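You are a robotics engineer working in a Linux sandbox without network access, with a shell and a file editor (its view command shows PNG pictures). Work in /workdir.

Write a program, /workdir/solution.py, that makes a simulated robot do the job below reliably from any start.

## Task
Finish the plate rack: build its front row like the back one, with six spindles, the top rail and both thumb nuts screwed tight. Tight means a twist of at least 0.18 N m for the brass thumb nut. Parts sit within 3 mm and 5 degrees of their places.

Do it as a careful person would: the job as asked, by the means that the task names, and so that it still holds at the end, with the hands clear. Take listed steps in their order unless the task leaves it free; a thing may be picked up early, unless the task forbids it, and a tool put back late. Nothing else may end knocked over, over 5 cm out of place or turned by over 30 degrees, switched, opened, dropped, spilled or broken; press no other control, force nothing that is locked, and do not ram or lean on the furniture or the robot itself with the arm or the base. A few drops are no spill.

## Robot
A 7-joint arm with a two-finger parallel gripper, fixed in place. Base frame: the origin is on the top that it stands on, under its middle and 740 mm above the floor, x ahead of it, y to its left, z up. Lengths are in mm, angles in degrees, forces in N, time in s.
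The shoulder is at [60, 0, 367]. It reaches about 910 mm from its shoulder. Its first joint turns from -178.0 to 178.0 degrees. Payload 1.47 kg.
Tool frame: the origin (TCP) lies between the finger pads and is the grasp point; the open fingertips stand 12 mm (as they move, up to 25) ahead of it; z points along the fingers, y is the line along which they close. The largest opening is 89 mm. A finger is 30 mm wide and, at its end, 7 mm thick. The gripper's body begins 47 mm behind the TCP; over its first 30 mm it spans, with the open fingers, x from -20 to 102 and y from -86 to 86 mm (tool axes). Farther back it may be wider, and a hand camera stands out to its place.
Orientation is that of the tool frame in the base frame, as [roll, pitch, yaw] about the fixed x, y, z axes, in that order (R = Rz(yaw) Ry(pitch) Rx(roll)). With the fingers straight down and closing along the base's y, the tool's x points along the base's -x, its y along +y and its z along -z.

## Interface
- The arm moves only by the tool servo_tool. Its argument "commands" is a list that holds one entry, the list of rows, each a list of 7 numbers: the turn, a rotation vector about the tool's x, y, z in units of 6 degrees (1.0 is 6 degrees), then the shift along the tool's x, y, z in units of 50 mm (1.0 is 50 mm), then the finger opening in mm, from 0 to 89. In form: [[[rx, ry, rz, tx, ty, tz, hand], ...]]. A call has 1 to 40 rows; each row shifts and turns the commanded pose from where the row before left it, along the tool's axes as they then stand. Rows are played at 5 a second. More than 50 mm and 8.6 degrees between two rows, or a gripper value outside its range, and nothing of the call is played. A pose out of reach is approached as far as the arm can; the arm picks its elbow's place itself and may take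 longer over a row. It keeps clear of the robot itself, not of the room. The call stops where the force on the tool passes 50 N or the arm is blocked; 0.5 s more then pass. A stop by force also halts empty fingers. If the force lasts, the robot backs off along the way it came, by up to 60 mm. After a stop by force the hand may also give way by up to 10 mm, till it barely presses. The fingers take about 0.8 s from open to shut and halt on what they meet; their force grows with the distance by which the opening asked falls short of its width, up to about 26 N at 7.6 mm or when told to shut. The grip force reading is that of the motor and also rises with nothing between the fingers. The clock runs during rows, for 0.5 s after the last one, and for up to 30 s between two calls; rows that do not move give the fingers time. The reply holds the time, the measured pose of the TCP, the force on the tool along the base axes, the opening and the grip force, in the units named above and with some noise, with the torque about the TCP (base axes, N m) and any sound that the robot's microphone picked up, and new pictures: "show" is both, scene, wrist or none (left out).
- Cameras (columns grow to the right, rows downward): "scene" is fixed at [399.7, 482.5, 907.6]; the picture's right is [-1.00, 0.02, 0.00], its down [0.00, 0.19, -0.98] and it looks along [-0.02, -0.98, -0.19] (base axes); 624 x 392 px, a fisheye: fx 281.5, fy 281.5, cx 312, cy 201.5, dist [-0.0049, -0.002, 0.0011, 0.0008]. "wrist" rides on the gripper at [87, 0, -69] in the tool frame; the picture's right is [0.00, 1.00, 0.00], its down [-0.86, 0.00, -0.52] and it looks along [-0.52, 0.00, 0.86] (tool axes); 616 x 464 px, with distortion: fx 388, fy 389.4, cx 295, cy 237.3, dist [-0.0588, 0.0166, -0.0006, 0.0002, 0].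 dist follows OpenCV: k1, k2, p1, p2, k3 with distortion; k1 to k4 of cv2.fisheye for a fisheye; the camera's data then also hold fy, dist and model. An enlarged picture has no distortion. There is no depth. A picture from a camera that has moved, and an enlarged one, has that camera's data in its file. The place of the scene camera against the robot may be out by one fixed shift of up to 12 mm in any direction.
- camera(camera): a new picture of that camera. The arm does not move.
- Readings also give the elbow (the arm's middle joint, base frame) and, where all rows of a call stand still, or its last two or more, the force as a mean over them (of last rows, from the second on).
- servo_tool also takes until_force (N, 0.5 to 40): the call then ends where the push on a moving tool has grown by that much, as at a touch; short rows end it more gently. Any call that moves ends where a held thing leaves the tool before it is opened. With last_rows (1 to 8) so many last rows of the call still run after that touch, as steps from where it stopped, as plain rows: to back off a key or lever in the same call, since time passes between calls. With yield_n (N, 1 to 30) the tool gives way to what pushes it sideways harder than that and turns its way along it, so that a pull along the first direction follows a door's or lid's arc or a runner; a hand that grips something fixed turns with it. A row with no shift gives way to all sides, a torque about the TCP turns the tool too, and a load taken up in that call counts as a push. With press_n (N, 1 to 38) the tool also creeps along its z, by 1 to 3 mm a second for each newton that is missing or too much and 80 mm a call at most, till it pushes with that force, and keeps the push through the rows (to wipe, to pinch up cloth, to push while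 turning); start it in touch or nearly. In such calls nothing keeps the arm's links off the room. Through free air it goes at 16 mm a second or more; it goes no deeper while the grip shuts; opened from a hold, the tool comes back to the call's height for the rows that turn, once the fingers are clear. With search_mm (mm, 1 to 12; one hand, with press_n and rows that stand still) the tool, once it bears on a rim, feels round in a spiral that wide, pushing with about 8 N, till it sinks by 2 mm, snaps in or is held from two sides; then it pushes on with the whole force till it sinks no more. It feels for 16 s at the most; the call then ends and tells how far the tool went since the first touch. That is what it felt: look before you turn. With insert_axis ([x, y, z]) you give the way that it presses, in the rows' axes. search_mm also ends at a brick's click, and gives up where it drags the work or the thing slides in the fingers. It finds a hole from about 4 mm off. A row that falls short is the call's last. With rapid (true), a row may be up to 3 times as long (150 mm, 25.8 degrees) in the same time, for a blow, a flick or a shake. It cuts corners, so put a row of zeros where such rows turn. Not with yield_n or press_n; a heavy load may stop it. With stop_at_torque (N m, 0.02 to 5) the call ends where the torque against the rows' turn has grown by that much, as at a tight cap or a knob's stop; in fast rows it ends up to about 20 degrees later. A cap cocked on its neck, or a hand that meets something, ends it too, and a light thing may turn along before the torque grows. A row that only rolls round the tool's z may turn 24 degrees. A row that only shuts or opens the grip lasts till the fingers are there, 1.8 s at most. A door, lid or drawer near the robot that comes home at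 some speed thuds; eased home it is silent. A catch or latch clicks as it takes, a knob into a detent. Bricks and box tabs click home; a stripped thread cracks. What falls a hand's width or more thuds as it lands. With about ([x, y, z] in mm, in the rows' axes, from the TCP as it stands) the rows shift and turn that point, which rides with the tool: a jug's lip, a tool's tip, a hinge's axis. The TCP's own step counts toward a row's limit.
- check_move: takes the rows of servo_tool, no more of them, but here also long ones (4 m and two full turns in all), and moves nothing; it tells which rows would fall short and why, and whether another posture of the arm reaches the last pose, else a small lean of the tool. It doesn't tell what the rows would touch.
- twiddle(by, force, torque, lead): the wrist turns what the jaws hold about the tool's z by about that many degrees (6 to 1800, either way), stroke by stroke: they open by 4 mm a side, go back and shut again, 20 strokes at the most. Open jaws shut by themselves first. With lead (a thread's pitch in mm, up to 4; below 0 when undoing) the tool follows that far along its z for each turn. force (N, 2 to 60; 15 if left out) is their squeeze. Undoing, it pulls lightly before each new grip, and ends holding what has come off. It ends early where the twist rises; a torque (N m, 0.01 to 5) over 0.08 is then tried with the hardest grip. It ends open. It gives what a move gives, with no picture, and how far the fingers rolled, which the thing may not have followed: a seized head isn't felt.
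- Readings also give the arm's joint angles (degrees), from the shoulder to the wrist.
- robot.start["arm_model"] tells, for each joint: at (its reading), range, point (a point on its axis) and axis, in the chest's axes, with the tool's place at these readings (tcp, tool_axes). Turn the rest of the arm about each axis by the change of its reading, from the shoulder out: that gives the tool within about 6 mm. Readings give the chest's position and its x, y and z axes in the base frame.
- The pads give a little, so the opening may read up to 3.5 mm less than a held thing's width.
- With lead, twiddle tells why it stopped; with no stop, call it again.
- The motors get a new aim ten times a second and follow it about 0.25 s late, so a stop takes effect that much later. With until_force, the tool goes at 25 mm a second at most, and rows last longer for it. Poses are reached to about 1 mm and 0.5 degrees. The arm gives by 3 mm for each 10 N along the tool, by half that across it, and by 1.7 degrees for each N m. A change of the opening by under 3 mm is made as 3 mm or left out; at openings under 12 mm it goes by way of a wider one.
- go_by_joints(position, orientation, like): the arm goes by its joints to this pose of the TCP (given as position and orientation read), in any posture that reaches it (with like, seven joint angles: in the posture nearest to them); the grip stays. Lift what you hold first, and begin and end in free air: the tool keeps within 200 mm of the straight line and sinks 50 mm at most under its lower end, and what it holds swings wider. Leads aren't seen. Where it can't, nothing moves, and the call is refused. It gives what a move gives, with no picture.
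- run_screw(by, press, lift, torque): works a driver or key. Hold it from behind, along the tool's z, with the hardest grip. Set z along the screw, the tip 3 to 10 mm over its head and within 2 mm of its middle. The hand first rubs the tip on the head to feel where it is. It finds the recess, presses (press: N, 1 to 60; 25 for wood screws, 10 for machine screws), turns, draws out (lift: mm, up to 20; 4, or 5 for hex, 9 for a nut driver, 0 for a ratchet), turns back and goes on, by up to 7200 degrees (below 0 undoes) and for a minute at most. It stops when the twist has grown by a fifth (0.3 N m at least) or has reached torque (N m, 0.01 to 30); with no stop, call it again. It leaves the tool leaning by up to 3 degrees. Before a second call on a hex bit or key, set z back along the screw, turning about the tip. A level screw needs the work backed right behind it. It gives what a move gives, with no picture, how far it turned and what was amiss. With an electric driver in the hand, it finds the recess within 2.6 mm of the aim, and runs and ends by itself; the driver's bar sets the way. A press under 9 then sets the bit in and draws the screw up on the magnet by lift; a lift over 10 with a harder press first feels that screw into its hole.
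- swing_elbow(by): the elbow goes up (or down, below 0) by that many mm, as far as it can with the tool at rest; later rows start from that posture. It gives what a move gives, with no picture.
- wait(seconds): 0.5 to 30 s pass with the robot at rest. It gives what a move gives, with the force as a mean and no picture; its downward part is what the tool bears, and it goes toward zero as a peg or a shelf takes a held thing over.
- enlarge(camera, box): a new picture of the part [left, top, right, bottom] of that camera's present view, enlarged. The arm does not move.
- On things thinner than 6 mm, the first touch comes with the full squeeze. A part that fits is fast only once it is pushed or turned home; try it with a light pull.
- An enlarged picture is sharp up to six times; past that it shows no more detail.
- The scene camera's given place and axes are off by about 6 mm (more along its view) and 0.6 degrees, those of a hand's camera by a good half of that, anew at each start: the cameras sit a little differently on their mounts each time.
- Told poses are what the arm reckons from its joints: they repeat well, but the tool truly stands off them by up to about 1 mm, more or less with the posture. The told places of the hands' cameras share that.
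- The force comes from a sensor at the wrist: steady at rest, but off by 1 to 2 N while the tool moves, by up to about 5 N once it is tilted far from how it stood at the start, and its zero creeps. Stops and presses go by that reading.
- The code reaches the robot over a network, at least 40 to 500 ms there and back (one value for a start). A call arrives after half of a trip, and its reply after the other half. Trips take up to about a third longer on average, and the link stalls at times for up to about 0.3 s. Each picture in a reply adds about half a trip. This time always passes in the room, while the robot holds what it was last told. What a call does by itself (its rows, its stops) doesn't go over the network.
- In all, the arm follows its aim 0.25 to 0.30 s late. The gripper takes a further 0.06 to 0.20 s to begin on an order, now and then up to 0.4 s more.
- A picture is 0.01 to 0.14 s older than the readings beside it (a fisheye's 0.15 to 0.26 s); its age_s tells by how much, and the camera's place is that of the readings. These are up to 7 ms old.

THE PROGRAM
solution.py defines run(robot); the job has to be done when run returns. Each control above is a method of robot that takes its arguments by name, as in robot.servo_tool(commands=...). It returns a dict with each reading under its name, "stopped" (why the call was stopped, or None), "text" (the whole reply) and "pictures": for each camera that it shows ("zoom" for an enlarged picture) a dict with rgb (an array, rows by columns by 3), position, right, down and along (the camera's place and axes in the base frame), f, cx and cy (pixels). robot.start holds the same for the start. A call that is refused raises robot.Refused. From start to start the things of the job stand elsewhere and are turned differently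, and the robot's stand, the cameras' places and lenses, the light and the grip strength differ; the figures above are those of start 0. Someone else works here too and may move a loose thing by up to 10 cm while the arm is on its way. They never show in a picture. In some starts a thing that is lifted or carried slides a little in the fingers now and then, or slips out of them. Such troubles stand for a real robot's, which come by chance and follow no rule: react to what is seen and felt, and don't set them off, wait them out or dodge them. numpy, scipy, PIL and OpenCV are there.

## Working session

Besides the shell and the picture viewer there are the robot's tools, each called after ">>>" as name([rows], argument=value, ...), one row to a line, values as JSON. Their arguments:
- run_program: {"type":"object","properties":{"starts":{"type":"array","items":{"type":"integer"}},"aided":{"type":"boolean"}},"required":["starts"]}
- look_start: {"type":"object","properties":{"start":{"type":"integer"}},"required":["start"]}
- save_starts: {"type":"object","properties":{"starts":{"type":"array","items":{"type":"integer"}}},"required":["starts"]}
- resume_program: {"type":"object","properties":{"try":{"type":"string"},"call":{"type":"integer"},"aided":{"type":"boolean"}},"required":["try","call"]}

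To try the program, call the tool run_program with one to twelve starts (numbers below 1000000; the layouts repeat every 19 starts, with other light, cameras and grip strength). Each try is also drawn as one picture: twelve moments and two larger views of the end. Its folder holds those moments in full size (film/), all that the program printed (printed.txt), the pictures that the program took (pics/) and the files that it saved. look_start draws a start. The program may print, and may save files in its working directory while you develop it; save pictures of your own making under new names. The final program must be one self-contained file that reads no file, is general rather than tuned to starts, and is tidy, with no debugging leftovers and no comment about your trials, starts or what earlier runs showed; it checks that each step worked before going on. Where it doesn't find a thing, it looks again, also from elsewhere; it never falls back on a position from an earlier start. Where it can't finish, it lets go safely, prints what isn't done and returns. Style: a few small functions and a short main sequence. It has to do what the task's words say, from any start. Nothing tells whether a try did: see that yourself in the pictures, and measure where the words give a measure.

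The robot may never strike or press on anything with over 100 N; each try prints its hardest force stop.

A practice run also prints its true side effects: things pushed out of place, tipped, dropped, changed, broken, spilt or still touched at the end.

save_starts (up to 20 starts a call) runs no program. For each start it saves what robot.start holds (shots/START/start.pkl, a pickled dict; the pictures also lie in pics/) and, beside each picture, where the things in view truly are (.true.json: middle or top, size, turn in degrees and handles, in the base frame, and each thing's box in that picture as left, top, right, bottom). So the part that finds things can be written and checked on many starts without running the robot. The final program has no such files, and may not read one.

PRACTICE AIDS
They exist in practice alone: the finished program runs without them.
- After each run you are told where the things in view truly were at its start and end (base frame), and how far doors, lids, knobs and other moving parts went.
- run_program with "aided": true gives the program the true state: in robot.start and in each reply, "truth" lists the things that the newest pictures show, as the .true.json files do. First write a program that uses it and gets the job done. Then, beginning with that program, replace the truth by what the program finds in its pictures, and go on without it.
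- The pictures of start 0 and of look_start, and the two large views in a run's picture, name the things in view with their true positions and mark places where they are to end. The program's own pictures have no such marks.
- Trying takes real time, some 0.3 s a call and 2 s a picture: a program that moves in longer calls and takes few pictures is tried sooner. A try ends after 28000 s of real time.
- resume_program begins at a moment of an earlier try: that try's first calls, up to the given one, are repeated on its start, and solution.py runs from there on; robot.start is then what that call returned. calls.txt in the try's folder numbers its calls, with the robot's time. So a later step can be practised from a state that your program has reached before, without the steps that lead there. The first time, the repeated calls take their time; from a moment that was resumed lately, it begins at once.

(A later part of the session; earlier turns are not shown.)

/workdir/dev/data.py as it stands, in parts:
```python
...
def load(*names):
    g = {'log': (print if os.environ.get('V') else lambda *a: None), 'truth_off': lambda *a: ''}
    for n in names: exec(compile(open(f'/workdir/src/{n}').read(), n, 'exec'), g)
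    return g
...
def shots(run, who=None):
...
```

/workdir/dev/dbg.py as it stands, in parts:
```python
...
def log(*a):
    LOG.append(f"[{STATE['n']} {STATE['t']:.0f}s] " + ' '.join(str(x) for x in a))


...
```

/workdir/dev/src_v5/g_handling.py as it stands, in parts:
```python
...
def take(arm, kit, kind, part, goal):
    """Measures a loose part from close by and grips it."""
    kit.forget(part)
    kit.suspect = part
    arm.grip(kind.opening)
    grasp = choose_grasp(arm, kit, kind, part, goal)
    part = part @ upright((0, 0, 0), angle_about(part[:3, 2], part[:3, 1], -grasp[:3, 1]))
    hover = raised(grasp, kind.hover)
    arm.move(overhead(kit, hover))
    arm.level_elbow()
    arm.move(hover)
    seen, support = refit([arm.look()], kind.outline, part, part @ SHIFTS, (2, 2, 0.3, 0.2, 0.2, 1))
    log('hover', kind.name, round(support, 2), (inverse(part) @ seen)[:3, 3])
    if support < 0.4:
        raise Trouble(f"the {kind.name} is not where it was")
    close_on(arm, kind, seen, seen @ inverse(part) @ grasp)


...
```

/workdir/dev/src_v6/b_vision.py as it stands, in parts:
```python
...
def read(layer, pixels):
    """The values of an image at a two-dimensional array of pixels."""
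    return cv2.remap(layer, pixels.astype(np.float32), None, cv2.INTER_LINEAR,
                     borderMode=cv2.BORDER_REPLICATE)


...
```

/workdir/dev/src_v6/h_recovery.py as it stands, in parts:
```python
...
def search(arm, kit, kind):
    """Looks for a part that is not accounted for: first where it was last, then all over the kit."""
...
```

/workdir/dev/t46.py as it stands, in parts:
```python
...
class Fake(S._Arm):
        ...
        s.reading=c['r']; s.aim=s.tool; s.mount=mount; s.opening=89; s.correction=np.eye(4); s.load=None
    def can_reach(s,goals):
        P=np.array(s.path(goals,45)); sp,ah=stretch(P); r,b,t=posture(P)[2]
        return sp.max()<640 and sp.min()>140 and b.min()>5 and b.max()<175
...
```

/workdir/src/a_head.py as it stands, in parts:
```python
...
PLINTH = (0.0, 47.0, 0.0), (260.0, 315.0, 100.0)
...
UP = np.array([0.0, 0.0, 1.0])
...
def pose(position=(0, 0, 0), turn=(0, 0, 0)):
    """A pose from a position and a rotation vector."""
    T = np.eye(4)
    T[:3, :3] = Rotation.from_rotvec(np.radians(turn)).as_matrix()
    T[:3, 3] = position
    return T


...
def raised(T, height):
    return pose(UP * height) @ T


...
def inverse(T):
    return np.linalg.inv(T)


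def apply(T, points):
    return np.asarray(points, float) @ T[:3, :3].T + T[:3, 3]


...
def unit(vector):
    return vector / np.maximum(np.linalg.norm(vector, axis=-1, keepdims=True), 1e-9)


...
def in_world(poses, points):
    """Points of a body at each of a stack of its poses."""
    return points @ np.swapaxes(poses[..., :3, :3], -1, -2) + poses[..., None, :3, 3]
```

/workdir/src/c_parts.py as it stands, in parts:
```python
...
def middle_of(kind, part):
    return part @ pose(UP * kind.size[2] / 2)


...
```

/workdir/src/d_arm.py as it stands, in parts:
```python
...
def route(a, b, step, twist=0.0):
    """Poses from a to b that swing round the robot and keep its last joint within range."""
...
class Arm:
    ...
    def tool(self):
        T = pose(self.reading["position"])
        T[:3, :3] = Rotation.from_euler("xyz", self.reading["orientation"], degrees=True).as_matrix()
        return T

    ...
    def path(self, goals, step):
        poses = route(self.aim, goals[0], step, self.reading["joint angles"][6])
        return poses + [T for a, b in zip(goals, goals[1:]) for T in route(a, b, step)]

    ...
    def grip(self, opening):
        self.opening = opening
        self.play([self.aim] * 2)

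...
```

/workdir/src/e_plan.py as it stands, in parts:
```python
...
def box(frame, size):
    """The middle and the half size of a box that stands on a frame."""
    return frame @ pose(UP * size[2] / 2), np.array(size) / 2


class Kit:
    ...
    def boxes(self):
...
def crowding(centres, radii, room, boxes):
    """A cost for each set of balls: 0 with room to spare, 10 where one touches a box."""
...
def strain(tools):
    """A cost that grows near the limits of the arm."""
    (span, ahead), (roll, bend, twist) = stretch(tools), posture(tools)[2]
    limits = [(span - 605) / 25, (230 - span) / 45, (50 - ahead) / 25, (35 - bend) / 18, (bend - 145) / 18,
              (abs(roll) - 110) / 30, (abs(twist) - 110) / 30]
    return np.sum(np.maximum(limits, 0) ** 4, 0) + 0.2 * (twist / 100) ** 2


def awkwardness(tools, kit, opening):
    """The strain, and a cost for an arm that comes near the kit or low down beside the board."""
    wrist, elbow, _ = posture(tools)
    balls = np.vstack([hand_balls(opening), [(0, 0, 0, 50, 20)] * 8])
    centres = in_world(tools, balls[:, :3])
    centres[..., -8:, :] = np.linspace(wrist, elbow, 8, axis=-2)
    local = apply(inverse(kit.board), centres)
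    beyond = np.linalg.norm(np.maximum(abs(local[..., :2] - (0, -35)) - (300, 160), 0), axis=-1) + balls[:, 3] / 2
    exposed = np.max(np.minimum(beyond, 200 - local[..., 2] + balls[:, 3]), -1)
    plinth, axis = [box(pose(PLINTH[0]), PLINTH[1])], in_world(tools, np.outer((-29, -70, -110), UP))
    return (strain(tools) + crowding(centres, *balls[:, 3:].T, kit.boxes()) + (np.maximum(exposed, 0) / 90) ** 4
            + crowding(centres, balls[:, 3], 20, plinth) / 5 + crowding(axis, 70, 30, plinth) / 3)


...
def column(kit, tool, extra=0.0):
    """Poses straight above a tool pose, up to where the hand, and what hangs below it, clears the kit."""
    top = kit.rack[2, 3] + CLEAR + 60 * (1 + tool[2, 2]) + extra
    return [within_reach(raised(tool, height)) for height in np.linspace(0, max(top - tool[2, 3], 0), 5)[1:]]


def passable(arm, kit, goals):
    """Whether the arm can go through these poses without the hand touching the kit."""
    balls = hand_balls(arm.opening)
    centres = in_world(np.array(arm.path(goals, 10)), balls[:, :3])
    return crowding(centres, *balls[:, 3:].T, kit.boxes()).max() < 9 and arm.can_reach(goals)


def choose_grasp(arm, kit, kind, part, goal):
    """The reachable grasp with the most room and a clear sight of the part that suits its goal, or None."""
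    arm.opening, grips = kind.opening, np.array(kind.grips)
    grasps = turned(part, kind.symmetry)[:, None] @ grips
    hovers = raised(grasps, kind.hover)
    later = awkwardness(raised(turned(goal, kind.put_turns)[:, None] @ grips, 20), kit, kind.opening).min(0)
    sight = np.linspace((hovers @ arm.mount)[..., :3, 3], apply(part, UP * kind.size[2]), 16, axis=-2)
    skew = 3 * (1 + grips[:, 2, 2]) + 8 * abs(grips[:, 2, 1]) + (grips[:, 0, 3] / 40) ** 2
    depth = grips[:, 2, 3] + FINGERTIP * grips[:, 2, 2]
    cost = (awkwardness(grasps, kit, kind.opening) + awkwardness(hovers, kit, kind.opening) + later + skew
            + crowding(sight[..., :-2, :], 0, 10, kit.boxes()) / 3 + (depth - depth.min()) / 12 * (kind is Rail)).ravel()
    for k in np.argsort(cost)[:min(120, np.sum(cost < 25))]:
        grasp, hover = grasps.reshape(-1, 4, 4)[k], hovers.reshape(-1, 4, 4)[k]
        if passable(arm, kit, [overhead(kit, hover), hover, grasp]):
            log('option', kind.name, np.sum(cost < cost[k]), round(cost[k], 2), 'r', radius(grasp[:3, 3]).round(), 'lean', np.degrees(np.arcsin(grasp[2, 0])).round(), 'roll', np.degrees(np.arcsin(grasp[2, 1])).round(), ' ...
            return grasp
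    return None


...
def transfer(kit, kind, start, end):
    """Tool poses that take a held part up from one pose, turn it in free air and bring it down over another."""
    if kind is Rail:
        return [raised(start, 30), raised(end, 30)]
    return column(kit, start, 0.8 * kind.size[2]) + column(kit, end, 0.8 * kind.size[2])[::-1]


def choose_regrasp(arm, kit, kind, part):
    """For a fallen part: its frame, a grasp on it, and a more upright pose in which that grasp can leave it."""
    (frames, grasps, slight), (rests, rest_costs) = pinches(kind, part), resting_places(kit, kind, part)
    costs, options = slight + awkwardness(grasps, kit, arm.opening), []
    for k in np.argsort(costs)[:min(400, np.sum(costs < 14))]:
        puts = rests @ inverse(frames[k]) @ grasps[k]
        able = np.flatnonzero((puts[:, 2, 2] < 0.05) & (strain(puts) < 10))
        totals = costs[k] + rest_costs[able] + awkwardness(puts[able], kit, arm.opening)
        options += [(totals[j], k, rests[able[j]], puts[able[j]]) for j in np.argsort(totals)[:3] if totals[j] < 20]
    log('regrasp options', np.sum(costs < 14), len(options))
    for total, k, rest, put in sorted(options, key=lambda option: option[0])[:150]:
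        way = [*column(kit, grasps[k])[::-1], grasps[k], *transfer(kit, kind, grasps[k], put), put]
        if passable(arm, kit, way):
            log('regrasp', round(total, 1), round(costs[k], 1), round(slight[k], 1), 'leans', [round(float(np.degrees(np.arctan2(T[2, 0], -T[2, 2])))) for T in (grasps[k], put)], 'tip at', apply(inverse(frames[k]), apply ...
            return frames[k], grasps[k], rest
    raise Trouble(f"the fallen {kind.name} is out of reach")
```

```bash
cd /workdir; export OMP_NUM_THREADS=1; python - <<'E'
import sys,pickle,numpy as np
sys.path.insert(0,'/workdir/dev'); from t46 import *
D=pickle.load(open('/workdir/runs/040_start132/calls.pkl','rb'))
for c in D['calls']:
    if 176<=c['n']<=190:
        r=c['r']; t=[x['centre'] for x in (r.get('truth') or []) if x['name']=='plate rack']
        print(c['n'],c['name'],c['who'][:3],r.get('position'),r.get('orientation'),r.get('joint angles'),r.get('elbow'),r.get('ft_force'),t, r['text'][:150] if c['name']=='check_move' else '')
E
cat runs/040_start132/calls.txt | sed -n '430,437p' | cut -c1-300; ls runs/040_start132/film
```

```text
176 enlarge ['zoom', 'ring', 'search'] None None None None None [[253.0, 128.0, 111.0]] 
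177 check_move ['can_reach', 'ring', 'search'] None None None None None [[253.0, 128.0, 111.0]] every row is in reach
178 servo_tool ['play', 'move', 'ring'] [256.6, 113.9, 275.3] [-179.7, -5.8, -43.4] [22.6, -53.6, 12.3, 166.4, 4.9, 64.6, 71.4] [-134.1, -68.1, 582.2] [-0.5, 0.2, -0.4] [[253.0, 128.0, 111.0]] 
179 enlarge ['zoom', 'ring', 'search'] None None None None None [[253.0, 128.0, 111.0]] 
180 check_move ['can_reach', 'passable', 'choose_grasp'] None None None None None [[253.0, 128.0, 111.0]] would fall short: row 27 (row 27: the arm would meet the robot's body; short by 17.0 mm and 0.0 degrees; no clear posture reaches the last pose from h
181 check_move ['can_reach', 'passable', 'choose_grasp'] None None None None None [[253.0, 128.0, 111.0]] would fall short: row 27 (row 27: the arm would meet the robot's body; short by 15.0 mm and 0.0 degrees; no clear posture reaches the last pose from h
182 check_move ['can_reach', 'passable', 'choose_grasp'] None None None None None [[253.0, 128.0, 111.0]] every row is in reach
183 check_move ['can_reach', 'passable', 'choose_grasp'] None None None None None [[253.0, 128.0, 111.0]] would fall short: row 27 (row 27: the arm would meet the robot's body; short by 17.0 mm and 0.0 degrees; no clear posture reaches the last pose from h
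184 check_move ['can_reach', 'passable', 'choose_grasp'] None None None None None [[253.0, 128.0, 111.0]] would fall short: row 27 (row 27: the arm would meet the robot's body; short by 15.0 mm and 0.0 degrees; no clear posture reaches the last pose from h
185 check_move ['can_reach', 'passable', 'choose_grasp'] None None None None None [[253.0, 128.0, 111.0]] every row is in reach
186 servo_tool ['play', 'move', 'take'] [185.8, 317.9, 257.8] [-179.8, 35.6, 98.9] [60.7, 8.0, 17.0, 120.2, -14.1, 86.3, -15.4] [91.1, 85.9, 649.8] [-1.0, -0.2, -0.6] [[253.0, 128.0, 111.0]] 
187 servo_tool ['play', 'move', 'take'] [199.1, 270.2, 189.4] [-179.6, 35.4, 98.8] [57.9, 7.8, 15.4, 133.5, -16.7, 72.8, -15.1] [96.1, 84.0, 650.1] [1.3, -1.5, 2.5] [[254.0, 127.0, 111.0]] 
188 servo_tool ['play', 'move', 'rise'] [197.8, 271.1, 269.3] [-179.9, 35.3, 98.8] [57.5, -1.2, 16.4, 129.0, -13.7, 85.0, -19.6] [71.0, 45.0, 660.8] [-1.1, -0.1, -0.4] [[254.0, 127.0, 111.0]] 
189 servo_tool ['play', 'move', 'look_from'] [325.6, 138.1, 386.9] [179.7, -31.2, 27.8] [28.6, -65.2, -0.9, 164.5, -1.6, 49.5, 1.0] [-154.0, -118.0, 536.8] [0.2, 0.2, -0.1] [[254.0, 127.0, 111.0]] 
190 camera ['look', 'look_from', 'recheck_rack'] None None None None None [[254.0, 127.0, 111.0]] 
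430 689.9 s check_move
431 690.2 s check_move
432 690.5 s check_move
433 696.5 s servo_tool
434 698.0 s servo_tool
435 700.0 s servo_tool
436 704.8 s servo_tool
437 705.1 s camera
00_352s.png
01_392s.png
02_435s.png
03_487s.png
04_544s.png
05_607s.png
06_640s.png
07_715s.png
08_799s.png
09_889s.png
10_986s.png
11_1084s.png
```

View /workdir/runs/040_start132/film.png

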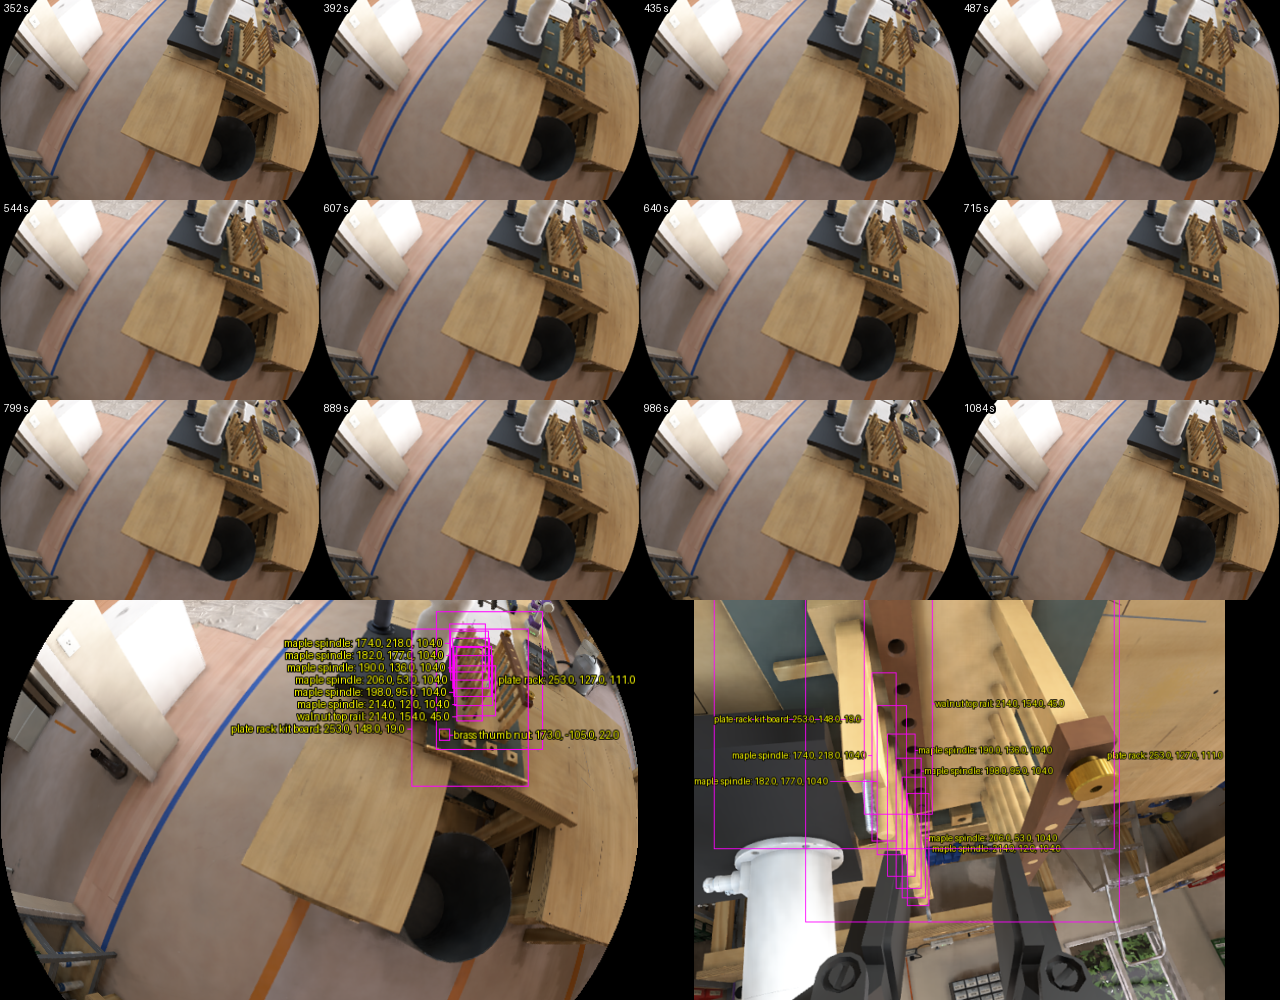

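```bash
cd /workdir; export OMP_NUM_THREADS=1; cp dev/src_v6/c_parts.py src/c_parts.py; python - <<'E'
def sub(f,a,b):
    s=open(f).read(); assert s.count(a)==1,(f,a,s.count(a)); open(f,'w').write(s.replace(a,b))
sub('src/e_plan.py','''    plinth, axis = [box(pose(PLINTH[0]), PLINTH[1])], in_world(tools, np.outer((-29, -70, -110), UP))
    return (strain(tools) + crowding(centres, *balls[:, 3:].T, kit.boxes()) + (np.maximum(exposed, 0) / 90) ** 4
            + crowding(centres, balls[:, 3], 20, plinth) / 5 + crowding(axis, 70, 30, plinth) / 3)
''','''    plinth = crowding(centres, balls[:, 3], 25, [box(pose(PLINTH[0]), PLINTH[1])]) / 2
    return strain(tools) + crowding(centres, *balls[:, 3:].T, kit.boxes()) + plinth + (np.maximum(exposed, 0) / 90) ** 4
''')
sub('src/e_plan.py','''    arm.opening, grips = kind.opening, np.array(kind.grips)
''','''    arm.grip(kind.opening)
    grips = np.array(kind.grips)
''')
sub('src/e_plan.py','''def choose_regrasp(''','''def comes_through(kit, kind, held, goals):
    """Whether a part that is held so passes through these tool poses without catching on the kit."""
    tools = np.array([T for a, b in zip(goals, goals[1:]) for T in route(a, b, 6)])
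    core = np.outer(np.linspace(-0.5, 0.5, 40), np.subtract(kind.size, min(kind.size)))
    return crowding(in_world(middle_of(kind, tools @ held), core), 4, 1, kit.boxes()).max() < 9


def choose_regrasp(''')
sub('src/e_plan.py','''        way = [*column(kit, grasps[k])[::-1], grasps[k], *transfer(kit, kind, grasps[k], put), put]
        if passable(arm, kit, way):
''','''        way = [raised(grasps[k], 3), *transfer(kit, kind, grasps[k], put)]
        if (comes_through(kit, kind, inverse(put) @ rest, way)
                and passable(arm, kit, [*column(kit, grasps[k])[::-1], *way, put])):
''')
E
sed -i 's/    def can_reach(s,goals):/    def grip(s,o): s.opening=o\n    def can_reach(s,goals):/' dev/t46.py
dev/build.sh; grep -h 'held top rail' runs/0{2,3}*/log.txt | awk '{print}' | cut -c1-130 | sed 's/^\[[0-9]* [0-9]*s\] //' | sort -k4,4n | head -30; cat dev/t47.py | head -60
```

```text
1665 solution.py
held top rail 0.28 [0. 0. 0.] [ 0.  -0.5  0. ] true-seen [2.1 0.1 2.6] tilt 1
held top rail 0.35 [-0.2  0.1 -0. ] [0. 0. 0.] true-seen [ 0.3  3.  -1.5] tilt 0
held top rail 0.36 [ 0.5  0.6 -0. ] [-0.   0.1  0.3] true-seen [ 0.9 -0.2 -0.3] tilt 3
held top rail 0.36 [ 0.6  0.  -0. ] [-0.  -1.6  0.2] true-seen [ 0.7 -0.9  1.7] tilt 6
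held top rail 0.38 [ 3.3 -0.4 -0. ] [-0.  -0.   0.1] true-seen [-0.  -1.  -2.2] tilt 1
held top rail 0.41 [-0.3  0.1  0. ] [-0.  -1.7  0.1] true-seen [1.2 1.  3. ] tilt 1
held top rail 0.45 [ 2.5 -0.3 -0. ] [0.  0.3 0.1] true-seen [-0.6 -0.1 -1.7] tilt 0
held top rail 0.45 [ 2.6 -0.3 -0. ] [-0.   0.5  0.1] true-seen [-0.5 -0.2 -1.6] tilt 0
held top rail 0.46 [ 0.2 -0.  -0. ] [-0.1  0.1  0.6] true-seen [0.5 0.4 0.1] tilt 7
held top rail 0.46 [ 1.2 -0.3  0. ] [ 0.  -1.4  0.1] true-seen [1.3 1.3 3. ] tilt 0
held top rail 0.46 [-3.5 -0.3  0. ] [0.1 0.4 0.3] true-seen [-0.   3.8  0.7] tilt 0
held top rail 0.55 [ 0.4  0.  -0. ] [0.  1.7 0. ] true-seen [-0.2 -0.4 -1.4] tilt 0
held top rail 0.55 [-1.6 -0.1  0. ] [-0.   0.9  0.1] true-seen [0.1 0.9 2.5] tilt 1
held top rail 0.57 [ 0.6 -0.1 -0. ] [ 0.1 -0.1  0. ] true-seen [ 0.5 -1.   0.6] tilt 0
held top rail 0.59 [-0.3  0.2  0. ] [-0.  -3.4  0. ] true-seen [ 0.1 -0.2  1.2] tilt 5
held top rail 0.6 [ 0.1  0.2 -0.1] [ 0.  -0.1 -0. ] true-seen [0.1 3.1 2. ] tilt 0
held top rail 0.6 [ 0.1 -0.1  0.3] [0.  0.  0.3] true-seen [0.2 3.3 1.6] tilt 0
held top rail 0.62 [-0.1  0.   0. ] [ 0.  -0.2  0.1] true-seen [1.4 0.4 1.5] tilt 1
held top rail 0.63 [-0.5  0.   0. ] [0.  0.4 0. ] true-seen [1.3 0.7 1.4] tilt 1
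held top rail 0.63 [-2.7  0.1  0. ] [-0.   0.8 -0. ] true-seen [2.8 0.8 2.1] tilt 0
held top rail 0.64 [-0.1  0.1 -0. ] [ 0.  -0.   0.2] true-seen [-0.5  0.  -0.3] tilt 0
held top rail 0.64 [-0.5  0.4  0. ] [-0.   0.4  0. ] true-seen [ 0.8 -0.9  0.4] tilt 0
held top rail 0.65 [-0.4  0.   0. ] [0.  0.9 0. ] true-seen [0.4 0.2 0.9] tilt 0
held top rail 0.65 [-0.5  0.1  0. ] [-0.   0.1  0.1] true-seen [-0.1  0.4 -0.5] tilt 0
held top rail 0.66 [-0.6 -0.1  0. ] [ 0.  -0.2  0. ] true-seen [0.7 0.1 0.7] tilt 1
held top rail 0.66 [0. 0. 0.] [ 0.   0.1 -0. ] true-seen [-0.3 -0.2 -0.3] tilt 0
held top rail 0.67 [-0.1 -0.1  0. ] [ 0. -0.  0.] true-seen [-0.3 -0.1  0.5] tilt 1
held top rail 0.68 [-0.   0.1 -0. ] [-0.   0.1  0. ] true-seen [-0.2 -1.   0.4] tilt 0
held top rail 0.68 [-0.1  0.1  0.4] [0.  0.  0.1] true-seen [-0.2  0.9 -0.2] tilt 0
held top rail 0.69 [-0.2 -0.2  0. ] [-0.  -0.5  0.1] true-seen [1.6 0.3 1.6] tilt 1
"""coverage of the regrasp planner on plausible landing poses"""
import sys; sys.path.insert(0,'/workdir/dev'); from t46 import *
LAY={}
for d in sorted(glob.glob('/workdir/runs/0[23]*/calls.pkl')):
    st=int(d.split('start')[1].split('/')[0])
    if int(d.split('/')[-2][:3])>=22 and st%19 not in LAY: LAY[st%19]=d
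def layout(k,cache={}):
    if k not in cache:
        D=pickle.load(open(LAY[k],'rb')); cs=[c for c in D['calls'] if c.get('kit') and c['kit'].get('holders') and 'joint angles' in c['r']]
        cache[k]=(cs[0],D['mount'])
    c,m=cache[k]; kit=S._Kit(c['kit']['rack']); st=live(c['kit'])
    kit.board,kit.holders,kit.loose=st['board'],st['holders'],list(st['loose'])
    arm=Fake(c,m); arm.aim=overhead(kit,viewpoint(arm,kit.rack[:3,3],340)); return arm,kit
def free(kit,kind,T,r):
    pts=apply(T,np.linspace((0,0,r),(0,0,kind.size[2]-r),20)); return crowding(pts,r-.6,.1,kit.boxes())==0
def spindle_case(rng,k):
    arm,kit=layout(k); n=rng.integers(0,6); order=(2,1,0,3,4,5)
    for i in range(n+1):
        x=ROW[order[i]]; ps=kit.parts(Spindle)
        if ps: kit.forget(min(ps,key=lambda T:distance(T,kit.rack@pose((np.sign(x)*500,-10,0)))))
        if i<n: kit.fitted.append((Spindle,pose((x,FRONT,HOLE_FLOOR))))
    side=np.sign(ROW[order[n]])
    while True:
        u=rng.uniform()
        if u<.6: c,a=(side*rng.uniform(-60,150),rng.uniform(-45,45),28),rng.normal(0,15)
        elif u<.8: c,a=(side*rng.uniform(178,215),rng.uniform(-90,70),6),rng.normal(90,15)
        else: c,a=(side*rng.uniform(0,160),rng.uniform(-80,60),28),rng.uniform(0,180)
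        T=kit.rack@upright(c,a)@pose(turn=(0,90,0))@pose(-UP*86)
        if free(kit,Spindle,T,6): return arm,kit,T,(n,np.round(c).tolist(),round(a))
def nut_case(rng,k):
    arm,kit=layout(k); side=rng.choice([-1,1])
    kit.loose=[(Nut,T) for T in kit.parts(Nut) if apply(inverse(kit.rack),T[:3,3])[0]>0 and side<0]
    kit.fitted+=[(Spindle,pose((x,FRONT,HOLE_FLOOR))) for x in ROW]+[(Rail,pose((0,FRONT,160)))]
    while True:
        c=np.array([side*rng.uniform(120,290),rng.uniform(-190,-20),8.]); c[2]+=22*(abs(c[0])<165 and c[1]>-80)
        tilt=rng.choice([0,180],p=[.65,.35]); T=kit.rack@pose(c,(tilt,0,0))@pose(-UP*8)
        if crowding(apply(T,circle(12.5,UP*8)[0]),0,.1,kit.boxes())==0: return arm,kit,T,(c.round().tolist(),int(tilt))
if __name__=='__main__':
    kind={'s':Spindle,'n':Nut}[sys.argv[1]]; ok=0; N=range(int(sys.argv[2]),int(sys.argv[3])); t=time.time()
    for i in N:
        rng=np.random.default_rng(i); k=sorted(LAY)[i%len(LAY)]
        arm,kit,T,info=(spindle_case if kind is Spindle else nut_case)(rng,k)
        if kind is Nut and info[1]==0:
            arm.opening=42
            try: choose_grasp(arm,kit,Nut,T,kit.rack@pose((np.sign(info[0][0])*POST,FRONT,184))); ok+=1; continue
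            except Trouble: pass
        arm.opening=kind.size[1]+11
        try: choose_regrasp(arm,kit,kind,T); ok+=1
        except Trouble: print(i,'layout',k,info,'r',radius(T[:3,3]).round(),S.LOG[-1],flush=True)
    print(ok,'of',len(N),len(LAY),'layouts',round((time.time()-t)/len(N),1),'s each')
```

```bash
cd /workdir; export OMP_NUM_THREADS=1; python - <<'E'
def sub(f,a,b):
    s=open(f).read(); assert s.count(a)==1,(f,a,s.count(a)); open(f,'w').write(s.replace(a,b))
sub('src/e_plan.py','way = [raised(grasps[k], 3), *transfer','way = [grasps[k], *transfer')
E
dev/build.sh; for f in runs/0{2[2-9],3[0-5]}*/log.txt; do n=$(grep -c 'held top rail' $f); l=$(grep 'option top' $f | tail -1 | grep -o 'lean.*span' ); if [ $n -ge 1 ]; then echo "${f:5:12} $n $l | $(grep 'held top rail' $f | head -1 | cut -d' ' -f6-) | $(grep 'lowered top' $f | cut -d' ' -f7 | tr '\n' ' ')"; fi; done | cut -c1-190; python dev/t47.py s 0 19 | tail -9
```

```text
1665 solution.py
022_start28/ 1 lean -12.0 roll 0.0 x -5.0 span | 0.73 [ 0.2 -0.1  0.6] [-0.  -0.  -0.1] true-seen [ 0.8 -0.2  0.5] tilt 0 | [-1.2, 
022_start29/ 1 lean -12.0 roll 0.0 x -5.0 span | 0.72 [ 0.4 -0.2  0.2] [ 0.   0.1 -0.1] true-seen [0.1 0.6 0.1] tilt 0 | [-0.3, 
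022_start30/ 1 lean -12.0 roll 0.0 x -5.0 span | 0.74 [-0.1  0.1  0.2] [-0.   0.1  0.2] true-seen [-0.1 -0.2 -0.7] tilt 0 | [0.3, 
024_start31/ 1 lean -0.0 roll -0.0 x 0.0 span | 0.79 [ 0.3 -0.1  0.1] [-0.  0.  0.] true-seen [-0.4 -0.5  0.1] tilt 0 | 0.1 
024_start32/ 1 lean -12.0 roll 0.0 x -5.0 span | 0.7 [-0.1  0.2 -0.6] [ 0.  0. -0.] true-seen [0.1 0.2 0.7] tilt 0 | -1.0 
024_start36/ 1 lean -12.0 roll -0.0 x -5.0 span | 0.68 [-0.1  0.1  0.4] [0.  0.  0.1] true-seen [-0.2  0.9 -0.2] tilt 0 | 1.2 
024_start38/ 4 lean -12.0 roll 0.0 x -5.0 span | 0.72 [-0.3 -0.3  0.3] [ 0.1  0.1 -0. ] true-seen [ 0.6 -0.7  0.2] tilt 0 | 28.1 27.2 28.2 28.0 28.1 27.8 -0.5 
024_start39/ 1 lean -12.0 roll -0.0 x 5.0 span | 0.72 [ 0.   0.1 -0.1] [-0.   0.1 -0. ] true-seen [ 0.5  1.2 -0.2] tilt 0 | 0.1 
024_start40/ 2 lean -24.0 roll 0.0 x -52.0 span | 0.6 [ 0.1 -0.1  0.3] [0.  0.  0.3] true-seen [0.2 3.3 1.6] tilt 0 | 30.8 29.9 0.9 
028_start42/ 1 lean -24.0 roll 0.0 x -10.0 span | 0.57 [ 0.6 -0.1 -0. ] [ 0.1 -0.1  0. ] true-seen [ 0.5 -1.   0.6] tilt 0 | -0.3 
028_start43/ 1 lean -12.0 roll 0.0 x -5.0 span | 0.68 [-0.   0.1 -0. ] [-0.   0.1  0. ] true-seen [-0.2 -1.   0.4] tilt 0 | -0.5 
028_start46/ 1 lean -24.0 roll -8.0 x -10.0 span | 0.46 [ 0.2 -0.  -0. ] [-0.1  0.1  0.6] true-seen [0.5 0.4 0.1] tilt 7 | -0.5 
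028_start47/ 2 lean -12.0 roll 0.0 x -5.0 span | 0.7 [-0.6  0.   0. ] [ 0.   0.2 -0.2] true-seen [0.8 0.4 0.6] tilt 0 | 27.8 27.1 27.7 -0.4 
028_start51/ 1 lean -12.0 roll 0.0 x -5.0 span | 0.64 [-0.1  0.1 -0. ] [ 0.  -0.   0.2] true-seen [-0.5  0.  -0.3] tilt 0 | -0.3 
028_start56/ 5 lean -24.0 roll -5.0 x -52.0 span | 0.46 [-3.5 -0.3  0. ] [0.1 0.4 0.3] true-seen [-0.   3.8  0.7] tilt 0 | 30.7 30.8 32.3 29.7 28.9 0.7 
028_start57/ 1 lean -0.0 roll -0.0 x 0.0 span | 0.83 [-0.5  0.1  0. ] [0.  0.3 0.1] true-seen [-0.2  1.6  1.5] tilt 0 | -0.5 
030_start11/ 4 lean -12.0 roll 0.0 at [ 0.  0. -4.] span | 0.78 [-0.9  0.1  0. ] [-0.   0.4 -0.1] true-seen [ 1.3 -0.2  2.3] tilt 0 | 28.9 29.0 28.4 28.7 28.5 28.6 28.9 28.5 28.4 -0.6 
030_start3/l 4 lean -12.0 roll 0.0 at [-0.  0. -4.] span | 0.76 [-0.5  0.1  0. ] [-0.   0.3 -0. ] true-seen [-0.   1.5  1.1] tilt 0 | 28.6 28.2 26.9 28.5 28.3 27.5 29.1 29.0 27.9 -0.5 
030_start33/ 1 lean -12.0 roll -0.0 at [ 0. -0. -4.] span | 0.55 [ 0.4  0.  -0. ] [0.  1.7 0. ] true-seen [-0.2 -0.4 -1.4] tilt 0 | 1.6 
030_start46/ 1 lean -24.0 roll -8.0 at [ 0.  1. 13.] span | 0.36 [ 0.5  0.6 -0. ] [-0.   0.1  0.3] true-seen [ 0.9 -0.2 -0.3] tilt 3 | 29.9 0.3 
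030_start47/ 1 lean -12.0 roll 0.0 at [ 0.  0. -4.] span | 0.77 [0.1 0.1 0. ] [-0.   0.2 -0.1] true-seen [ 0.  -0.3 -0.1] tilt 0 | 4.2 2.3 
030_start53/ 1 lean -0.0 roll 0.0 at [ 0.  0. -7.] span | 0.82 [-0.2  0.2  0. ] [-0.   0.2 -0.1] true-seen [-0.3  0.8 -0. ] tilt 0 | -0.5 
031_start100 4 lean -12.0 roll 5.0 at [ 0. -1.  2.] span | 0.63 [-2.7  0.1  0. ] [-0.   0.8 -0. ] true-seen [2.8 0.8 2.1] tilt 0 | 27.3 27.0 26.2 25.2 -3.0 26.0 25.7 25.3 -3.3 
031_start104 2 lean -12.0 roll 0.0 at [-0.  0. -4.] span | 0.63 [-0.5  0.   0. ] [0.  0.4 0. ] true-seen [1.3 0.7 1.4] tilt 1 | 28.9 28.8 27.7 2.8 
031_start108 1 lean -12.0 roll 0.0 at [-0.  0. -4.] span | 0.69 [-0.4  0.1  0. ] [-0.   0.3  0.1] true-seen [ 0.8  0.2 -0.1] tilt 1 | -0.5 
034_start107 4 lean 0.0 roll -0.0 at [0. 0. 2.] span | 0.64 [-0.5  0.4  0. ] [-0.   0.4  0. ] true-seen [ 0.8 -0.9  0.4] tilt 0 | -3.7 -3.5 -3.1 -1.9 26.4 12.7 12.6 22.6 12.3 11.4 27.0 27.0 
035_start123 4 lean -12.0 roll 0.0 at [ 0.  0. -4.] span | 0.71 [-0.6  0.1  0. ] [-0.   0.2  0. ] true-seen [0.5 0.3 0.8] tilt 0 | 28.2 27.8 26.6 27.9 27.8 25.9 28.6 27.7 25.9 -0.5 
035_start124 1 lean -12.0 roll 0.0 at [ 0. -0. -4.] span | 0.81 [-0.2  0.3  0. ] [-0.   0.1 -0. ] true-seen [0.4 1.  2.1] tilt 0 | -0.3 
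035_start125 5 lean -12.0 roll 0.0 at [ 0. -0. -4.] span | 0.65 [-0.5  0.1  0. ] [-0.   0.1  0.1] true-seen [-0.1  0.4 -0.5] tilt 0 | 28.4 27.9 26.7 28.2 27.8 27.0 28.9 28.5 27.9 28.0 -0.7 -
035_start126 1 lean -0.0 roll 0.0 at [ 0. -0. -7.] span | 0.79 [-0.4 -0.   0. ] [-0.   0.4  0. ] true-seen [0.4 0.2 0.6] tilt 0 | -0.6 
035_start127 1 lean -12.0 roll 0.0 at [-0.  0. -4.] span | 0.76 [ 0.2 -0.1 -3.2] [-0.   0.4 -0.1] true-seen [-0.1 -0.  -0.1] tilt 0 | -0.3 
035_start128 1 lean -12.0 roll 0.0 at [ 0.  0. -4.] span | 0.78 [0.1 0.  0. ] [-0.   0.2 -0.1] true-seen [0.6 0.8 1.4] tilt 0 | 27.2 -0.7 
035_start129 1 lean -0.0 roll -0.0 at [ 0.  0. -7.] span | 0.78 [-0.2 -0.2  0. ] [ 0.   0.2 -0.2] true-seen [-0.1  1.1  1. ] tilt 0 | -0.6 
035_start130 1 lean -12.0 roll 0.0 at [ 0. -0. -4.] span | 0.74 [-0.2 -0.2  0. ] [-0.   0.1  0.1] true-seen [0.5 1.1 0.2] tilt 0 | -0.5 
035_start131 1 lean -12.0 roll -0.0 at [-0. -0. -4.] span | 0.73 [-0.4 -0.   0. ] [ 0.   0.2 -0.2] true-seen [-0.7  0.7  0.5] tilt 0 | 25.6 -1.1 
035_start133 1 lean -0.0 roll -0.0 at [-0.  0. -7.] span | 0.8 [-0.1 -0.2  0. ] [0.  0.2 0.1] true-seen [ 0.3  0.2 -0.3] tilt 0 | -0.7 
035_start134 3 lean 0.0 roll -0.0 at [ 0.  0. -7.] span | 0.7 [-0.1  0.2  0. ] [-0.   0.2  0.1] true-seen [-0.6  1.8  1.2] tilt 0 | 27.4 -0.8 9.9 -1.2 27.9 -1.2 
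0 layout 0 (np.int64(5), [97.0, 22.0, 28.0], 98) r 607.0 [0 0s] regrasp options 180 540
2 layout 2 (np.int64(5), [185.0, -81.0, 6.0], 94) r 128.0 [0 0s] regrasp options 1 3
8 layout 8 (np.int64(4), [32.0, -11.0, 28.0], 14) r 305.0 [0 0s] regrasp options 0 0
9 layout 9 (np.int64(2), [-67.0, 25.0, 28.0], 17) r 637.0 [0 0s] regrasp options 0 0
14 layout 14 (np.int64(0), [-88.0, 32.0, 28.0], -5) r 681.0 [0 0s] regrasp options 0 0
15 layout 15 (np.int64(5), [91.0, -14.0, 28.0], -22) r 519.0 [0 0s] regrasp options 0 0
18 layout 18 (np.int64(5), [75.0, 7.0, 28.0], 24) r 302.0 [0 0s] regrasp options 0 0
12 of 19 19 layouts 3.0 s each
```

```bash
cd /workdir; cat dev/data.py; cat dev/show.py; cat dev/calls.py; grep -n -B1 -A14 'option top' runs/035_start123/log.txt | cut -c1-170
```

```text
import pickle, glob, sys, os, time, numpy as np, cv2
np.set_printoptions(precision=2, suppress=True, linewidth=190)
def load(*names):
    g = {'log': (print if os.environ.get('V') else lambda *a: None), 'truth_off': lambda *a: ''}
    for n in names: exec(compile(open(f'/workdir/src/{n}').read(), n, 'exec'), g)
    return g
SRC = sorted(os.path.basename(f) for f in glob.glob('/workdir/src/*.py'))
G = load(*SRC); globals().update({k: v for k, v in G.items() if not k.startswith('__')})
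class Shot: pass
def shots(run, who=None):
    D = pickle.load(open(f'{run}/calls.pkl', 'rb')); last = None; truth = []; out = []
    names = sorted((f for f in glob.glob(f'{run}/pics/*.png') if 'scene' not in f), key=lambda f: int(os.path.basename(f).split('_')[0]))
    ns = [c['n'] for c in D['calls'] if c['name'] != 'start' and set(c['pics']) - {'scene'}]
    files = dict(zip(ns[::-1], names[::-1]))
    for c in D['calls']:
        if 'position' in c['r']: last = c['r']
        if c['r'].get('truth'): truth = c['r']['truth']
        for cam, p in c['pics'].items():
            if cam == 'scene' or c['name'] == 'start' or (who and not any(w in c['who'] for w in who)): continue
            s = Shot(); s.n, s.who, s.cam, s.r, s.truth, s.run = c['n'], c['who'], cam, last, truth, run
            s.file = files[c['n']]
            s.tool = pose(last['position']); s.tool[:3, :3] = Rotation.from_euler('xyz', last['orientation'], degrees=True).as_matrix()
            told = camera_pose(p); told[:3, 3] = (s.tool @ D['mount'])[:3, 3]
            s.load = lambda p=p, s=s, told=told: View(dict(p, rgb=cv2.imread(s.file)[..., ::-1]), told, D['correction'], s.r['opening'] if s.cam == 'wrist' else np.inf)
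            out.append(s)
    return out
def true(s, name):
    return [t for t in s.truth if t['name'] == {'s': 'maple spindle', 'r': 'walnut top rail', 'n': 'brass thumb nut', 'k': 'plate rack'}[name]]
def foot(t): return upright((*t['centre'][:2], t['foot_top_z'][0]), t['yaw'])
def draw(view, T, outline, im=None, k=1, col=(0, 255, 0)):
    if im is None: im = cv2.resize(np.clip(view.rgb, 0, 255).astype(np.uint8), None, fx=k, fy=k, interpolation=cv2.INTER_CUBIC)
    if T is not None:
        for p in (view.project(apply(T, outline[0])) + .5) * k - .5: cv2.circle(im, tuple(int(v * 16) for v in np.clip(p, -9999, 9999)), 16, col, -1, cv2.LINE_AA, 4)
    return im
def sheet(ims, cols, w=616, h=464, out='/workdir/pics/m.png'):
    M = np.zeros((h * ((len(ims) + cols - 1) // cols), w * cols, 3), np.uint8)
    for i, im in enumerate(ims):
        k = min(w / im.shape[1], h / im.shape[0]); im = cv2.resize(np.clip(im, 0, 255).astype(np.uint8), None, fx=k, fy=k, interpolation=cv2.INTER_AREA)[:h, :w]
        M[i // cols * h:i // cols * h + im.shape[0], i % cols * w:i % cols * w + im.shape[1]] = im
    cv2.imwrite(out, M[..., ::-1])
def label(im, t):
    im = np.ascontiguousarray(np.clip(im, 0, 255).astype(np.uint8)); cv2.putText(im, t, (4, int(im.shape[0] / 18)), 0, im.shape[0] / 600, (255, 0, 255), max(1, im.shape[0] // 250)); return im
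import sys; sys.path.insert(0,'dev')
from data import *
ims=[]
for a in sys.argv[1:]:
    run,ns=a.split(':'); S={s.n:s for s in shots(glob.glob('runs/'+run)[0])}
    ims+=[label(S[k].load().rgb,f"{run} {k}") for n in ns.split(",") for k in [min(S,key=lambda k:abs(k-int(n)))]]
sheet(ims,4,w=460,h=345)
import pickle,sys
D=pickle.load(open(sys.argv[1]+'/calls.pkl','rb'))
for c in D['calls']:
    if int(sys.argv[2])<=c['n']<=int(sys.argv[3]):
        r=c['r']; print(c['n'],c['name'],c['who'][:3],r.get('time_s'),r.get('position'),r.get('orientation'),r.get('ft_force'),r.get('opening'),(r.get('stopped') or '')[:50],r.get('heard',''),[(t['centre'],t['tilt']) for t in r.get('truth',[]) if t['tilt']])
45-[246 312s] recheck 6 0.02 [-0.2  0.  -0. ] [ 0.  0. -0.]
46:[247 312s] option top rail 0 0.4 r 430.0 lean -12.0 roll 0.0 at [ 0.  0. -4.] span 406.0 [-12.  33. -21.]
47-[251 320s] hover top rail 0.82 [-0.8 -0.1 -0. ]
48-[258 333s] held top rail 0.71 [-0.6  0.1  0. ] [-0.   0.2  0. ] true-seen [0.5 0.3 0.8] tilt 0
49-[261 339s] lowered top rail True 28.2 [-0.5, 0.5, -0.2]
50-[262 341s] lowered top rail True 27.8 [-0.9, 1.1, 0.3]
51-[263 343s] lowered top rail True 26.6 [-0.5, 0.3, -1.0]
52-[266 346s] held top rail 0.69 [-0.2 -0.2  0. ] [-0.  -0.5  0.1] true-seen [1.6 0.3 1.6] tilt 1
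53-[268 351s] lowered top rail True 27.9 [-0.7, 0.8, 0.1]
54-[269 352s] lowered top rail True 27.8 [-2.7, 1.2, 0.9]
55-[270 355s] lowered top rail True 25.9 [-1.5, 0.8, -1.5]
56-[273 358s] held top rail 0.7 [-0.1  0.1  0. ] [-0.   0.3 -0. ] true-seen [1.1 0.1 1.2] tilt 0
57-[276 363s] lowered top rail True 28.6 [-0.4, 0.3, 0.0]
58-[277 365s] lowered top rail True 27.7 [-2.5, 1.3, 1.0]
59-[278 368s] lowered top rail True 25.9 [-2.1, 0.2, -1.6]
60-[281 371s] held top rail 0.69 [-0.3 -0.1  0. ] [-0.  0.  0.] true-seen [0.9 0.1 1.4] tilt 0
```

```bash
cd /workdir; export OMP_NUM_THREADS=1; cat > dev/t59.py <<'E'
import sys; sys.path.insert(0,'/workdir/dev')
from data import *
import re
rows=[]
for run in sorted(glob.glob('/workdir/runs/02[2-9]*')+glob.glob('/workdir/runs/03[015]*')):
    try: L=open(run+'/log.txt').read(); D=pickle.load(open(run+'/calls.pkl','rb'))
    except Exception: continue
    m=re.search(r'\[(\d+) \d+s\] held top rail ([\d.]+) \[(.*?)\] \[(.*?)\] true-seen \[(.*?)\]',L)
    if not m: continue
    n=int(m.group(1)); d,turn,ts=(np.array(m.group(k).split(),float) for k in (3,4,5))
    C={c['n']:c for c in D['calls']}
    s=[s for s in shots(run,['measure_held']) if s.n==n][0]
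    rack=C[n]['kit']['rack']; tr=[t for c in D['calls'] if c['n']<=n for t in (c['r'].get('truth') or []) if t['name']=='plate rack'][-1]
    rerr=np.array(tr['centre'])-apply(rack,(0,0,97))
    ex=unit(s.tool[:3,0]*(1,1,0)); ey=np.cross(UP,ex)
    lean=np.degrees(np.arcsin(s.tool[2,0]))
    low=[float(x) for x in re.findall(r'lowered top rail \w+ (-?[\d.]+)',L)]
    rows.append((lean,ts@ex,ts@ey,ts[2],d[0],rerr@ex,rerr@ey,rerr[2],len(low)))
    print(run[-12:],np.round(rows[-1],1),low[0],low[-1])
R=np.array(rows)
for a,b in ((-5,5),(-15,-5),(-30,-15)):
    k=(R[:,0]>a)&(R[:,0]<b); print(a,b,k.sum(),R[k].mean(0).round(2),R[k].std(0).round(2))
E
python dev/t59.py
```

```text
Traceback (most recent call last):
  File "/workdir/dev/t59.py", line 19, in <module>
    print(run[-12:],np.round(rows[-1],1),low[0],low[-1])
                                         ~~~^^^
IndexError: list index out of range
```

```bash
cd /workdir; export OMP_NUM_THREADS=1; sed -i 's/low\[0\],low\[-1\])/low[:1],low[-1:])/' dev/t59.py; python dev/t59.py
```

```text
/022_start28 [-12.1   0.8  -0.2   0.5   0.2  -0.1   0.2   0.1   0. ] [] []
/022_start29 [-12.    0.6  -0.1   0.1   0.4   1.   -0.3   0.3   0. ] [] []
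/022_start30 [-11.9  -0.1  -0.2  -0.7  -0.1   0.5  -0.5  -1.1   0. ] [] []
/024_start31 [ 0.1 -0.5  0.4  0.1  0.3  0.2 -0.3 -0.1  1. ] [0.1] [0.1]
/024_start32 [-12.2   0.2   0.1   0.7  -0.1   0.6  -0.1  -0.1   1. ] [-1.0] [-1.0]
/024_start36 [-12.    0.9   0.2  -0.2  -0.1  -0.   -0.6   0.1   1. ] [1.2] [1.2]
/024_start38 [-11.6   0.7   0.6   0.2  -0.3  -1.   -1.1   0.3   7. ] [28.1] [-0.5]
/024_start39 [-12.1   1.2  -0.5  -0.2   0.    0.5  -1.2   0.2   1. ] [0.1] [0.1]
/024_start40 [-23.9   3.3  -0.1   1.6   0.1   0.4  -0.3   2.5   3. ] [30.8] [0.9]
/028_start42 [-23.9   1.    0.5   0.6   0.6   0.1   0.   -0.    1. ] [-0.3] [-0.3]
/028_start43 [-12.4  -0.2  -1.    0.4  -0.    0.1  -0.8  -0.6   1. ] [-0.5] [-0.5]
/028_start46 [-23.8   0.4  -0.5   0.1   0.2   0.2   0.3  -0.1   1. ] [-0.5] [-0.5]
/028_start47 [-11.9   0.8   0.4   0.6  -0.6  -0.1  -0.1  -0.1   4. ] [27.8] [-0.4]
/028_start51 [-12.1  -0.3   0.4  -0.3  -0.1   0.2   0.1  -0.8   1. ] [-0.3] [-0.3]
/028_start56 [-24.5   3.8  -0.1   0.7  -3.5  -0.5  -1.3  -0.3   6. ] [30.7] [0.7]
/028_start57 [-0.3  1.6  0.2  1.5 -0.5  1.   0.3  0.5  1. ] [-0.5] [-0.5]
/030_start11 [-12.    1.3  -0.2   2.3  -0.9  -0.8   0.2   1.9  10. ] [28.9] [-0.6]
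s/030_start3 [-12.    1.5   0.1   1.1  -0.5   0.3   0.6   0.6  10. ] [28.6] [-0.5]
/030_start33 [-12.   -0.2  -0.4  -1.4   0.4   0.8   0.6   0.7   1. ] [1.6] [1.6]
/030_start46 [-24.2  -0.2  -0.9  -0.3   0.5  -0.3   0.3   0.3   2. ] [29.9] [0.3]
/030_start47 [-11.4  -0.   -0.3  -0.1   0.1  -0.3  -0.1  -0.    2. ] [4.2] [2.3]
/030_start53 [ 0.1  0.8  0.4 -0.  -0.2 -0.1  1.  -0.6  1. ] [-0.5] [-0.5]
031_start100 [-11.5   2.8   0.8   2.1  -2.7  -0.    0.6  -0.2   9. ] [27.3] [-3.3]
031_start104 [-11.9   1.3   0.6   1.4  -0.5  -0.4   0.2   0.9   4. ] [28.9] [2.8]
031_start108 [-11.6   0.7  -0.4  -0.1  -0.4   0.5  -0.4   0.    1. ] [-0.5] [-0.5]
035_start123 [-12.3   0.5   0.3   0.8  -0.6  -0.3  -0.2   0.5  10. ] [28.2] [-0.5]
035_start124 [-12.    1.   -0.4   2.1  -0.2   0.9  -0.7   1.3   1. ] [-0.3] [-0.3]
035_start125 [-11.5  -0.1   0.4  -0.5  -0.5  -1.4   0.4  -0.4  12. ] [28.4] [-0.7]
035_start126 [ 0.   0.2 -0.4  0.6 -0.4  0.7 -0.3  0.2  1. ] [-0.6] [-0.6]
035_start127 [-11.7  -0.1   0.1  -0.1   0.2   0.1   1.3  -0.2   1. ] [-0.3] [-0.3]
035_start128 [-12.1   0.6   0.8   1.4   0.1  -0.3   0.9   0.8   2. ] [27.2] [-0.7]
035_start129 [-0.2  1.1  0.2  1.  -0.2  0.1  0.2  0.7  1. ] [-0.6] [-0.6]
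035_start130 [-12.5   1.1   0.4   0.2  -0.2   0.5  -0.2   0.    1. ] [-0.5] [-0.5]
035_start131 [-11.9   0.7   0.7   0.5  -0.4   0.2   0.8   0.2   2. ] [25.6] [-1.1]
035_start133 [ 0.1  0.2 -0.3 -0.3 -0.1  0.8  0.3 -0.7  1. ] [-0.7] [-0.7]
035_start134 [-0.1  1.8  0.6  1.2 -0.1  0.3  0.6  0.2  6. ] [27.4] [-1.2]
-5 5 7 [-0.04  0.74  0.14  0.59 -0.17  0.42  0.25  0.03  1.71] [0.15 0.77 0.33 0.63 0.24 0.37 0.42 0.46 1.75]
-15 -5 24 [-11.95   0.66   0.08   0.45  -0.28   0.05  -0.03   0.19   3.42] [0.28 0.7  0.46 0.9  0.6  0.58 0.62 0.65 3.81]
-30 -15 5 [-24.06   1.66  -0.21   0.54  -0.42  -0.02  -0.2    0.47   2.6 ] [0.26 1.6  0.47 0.64 1.55 0.32 0.59 1.05 1.85]
```

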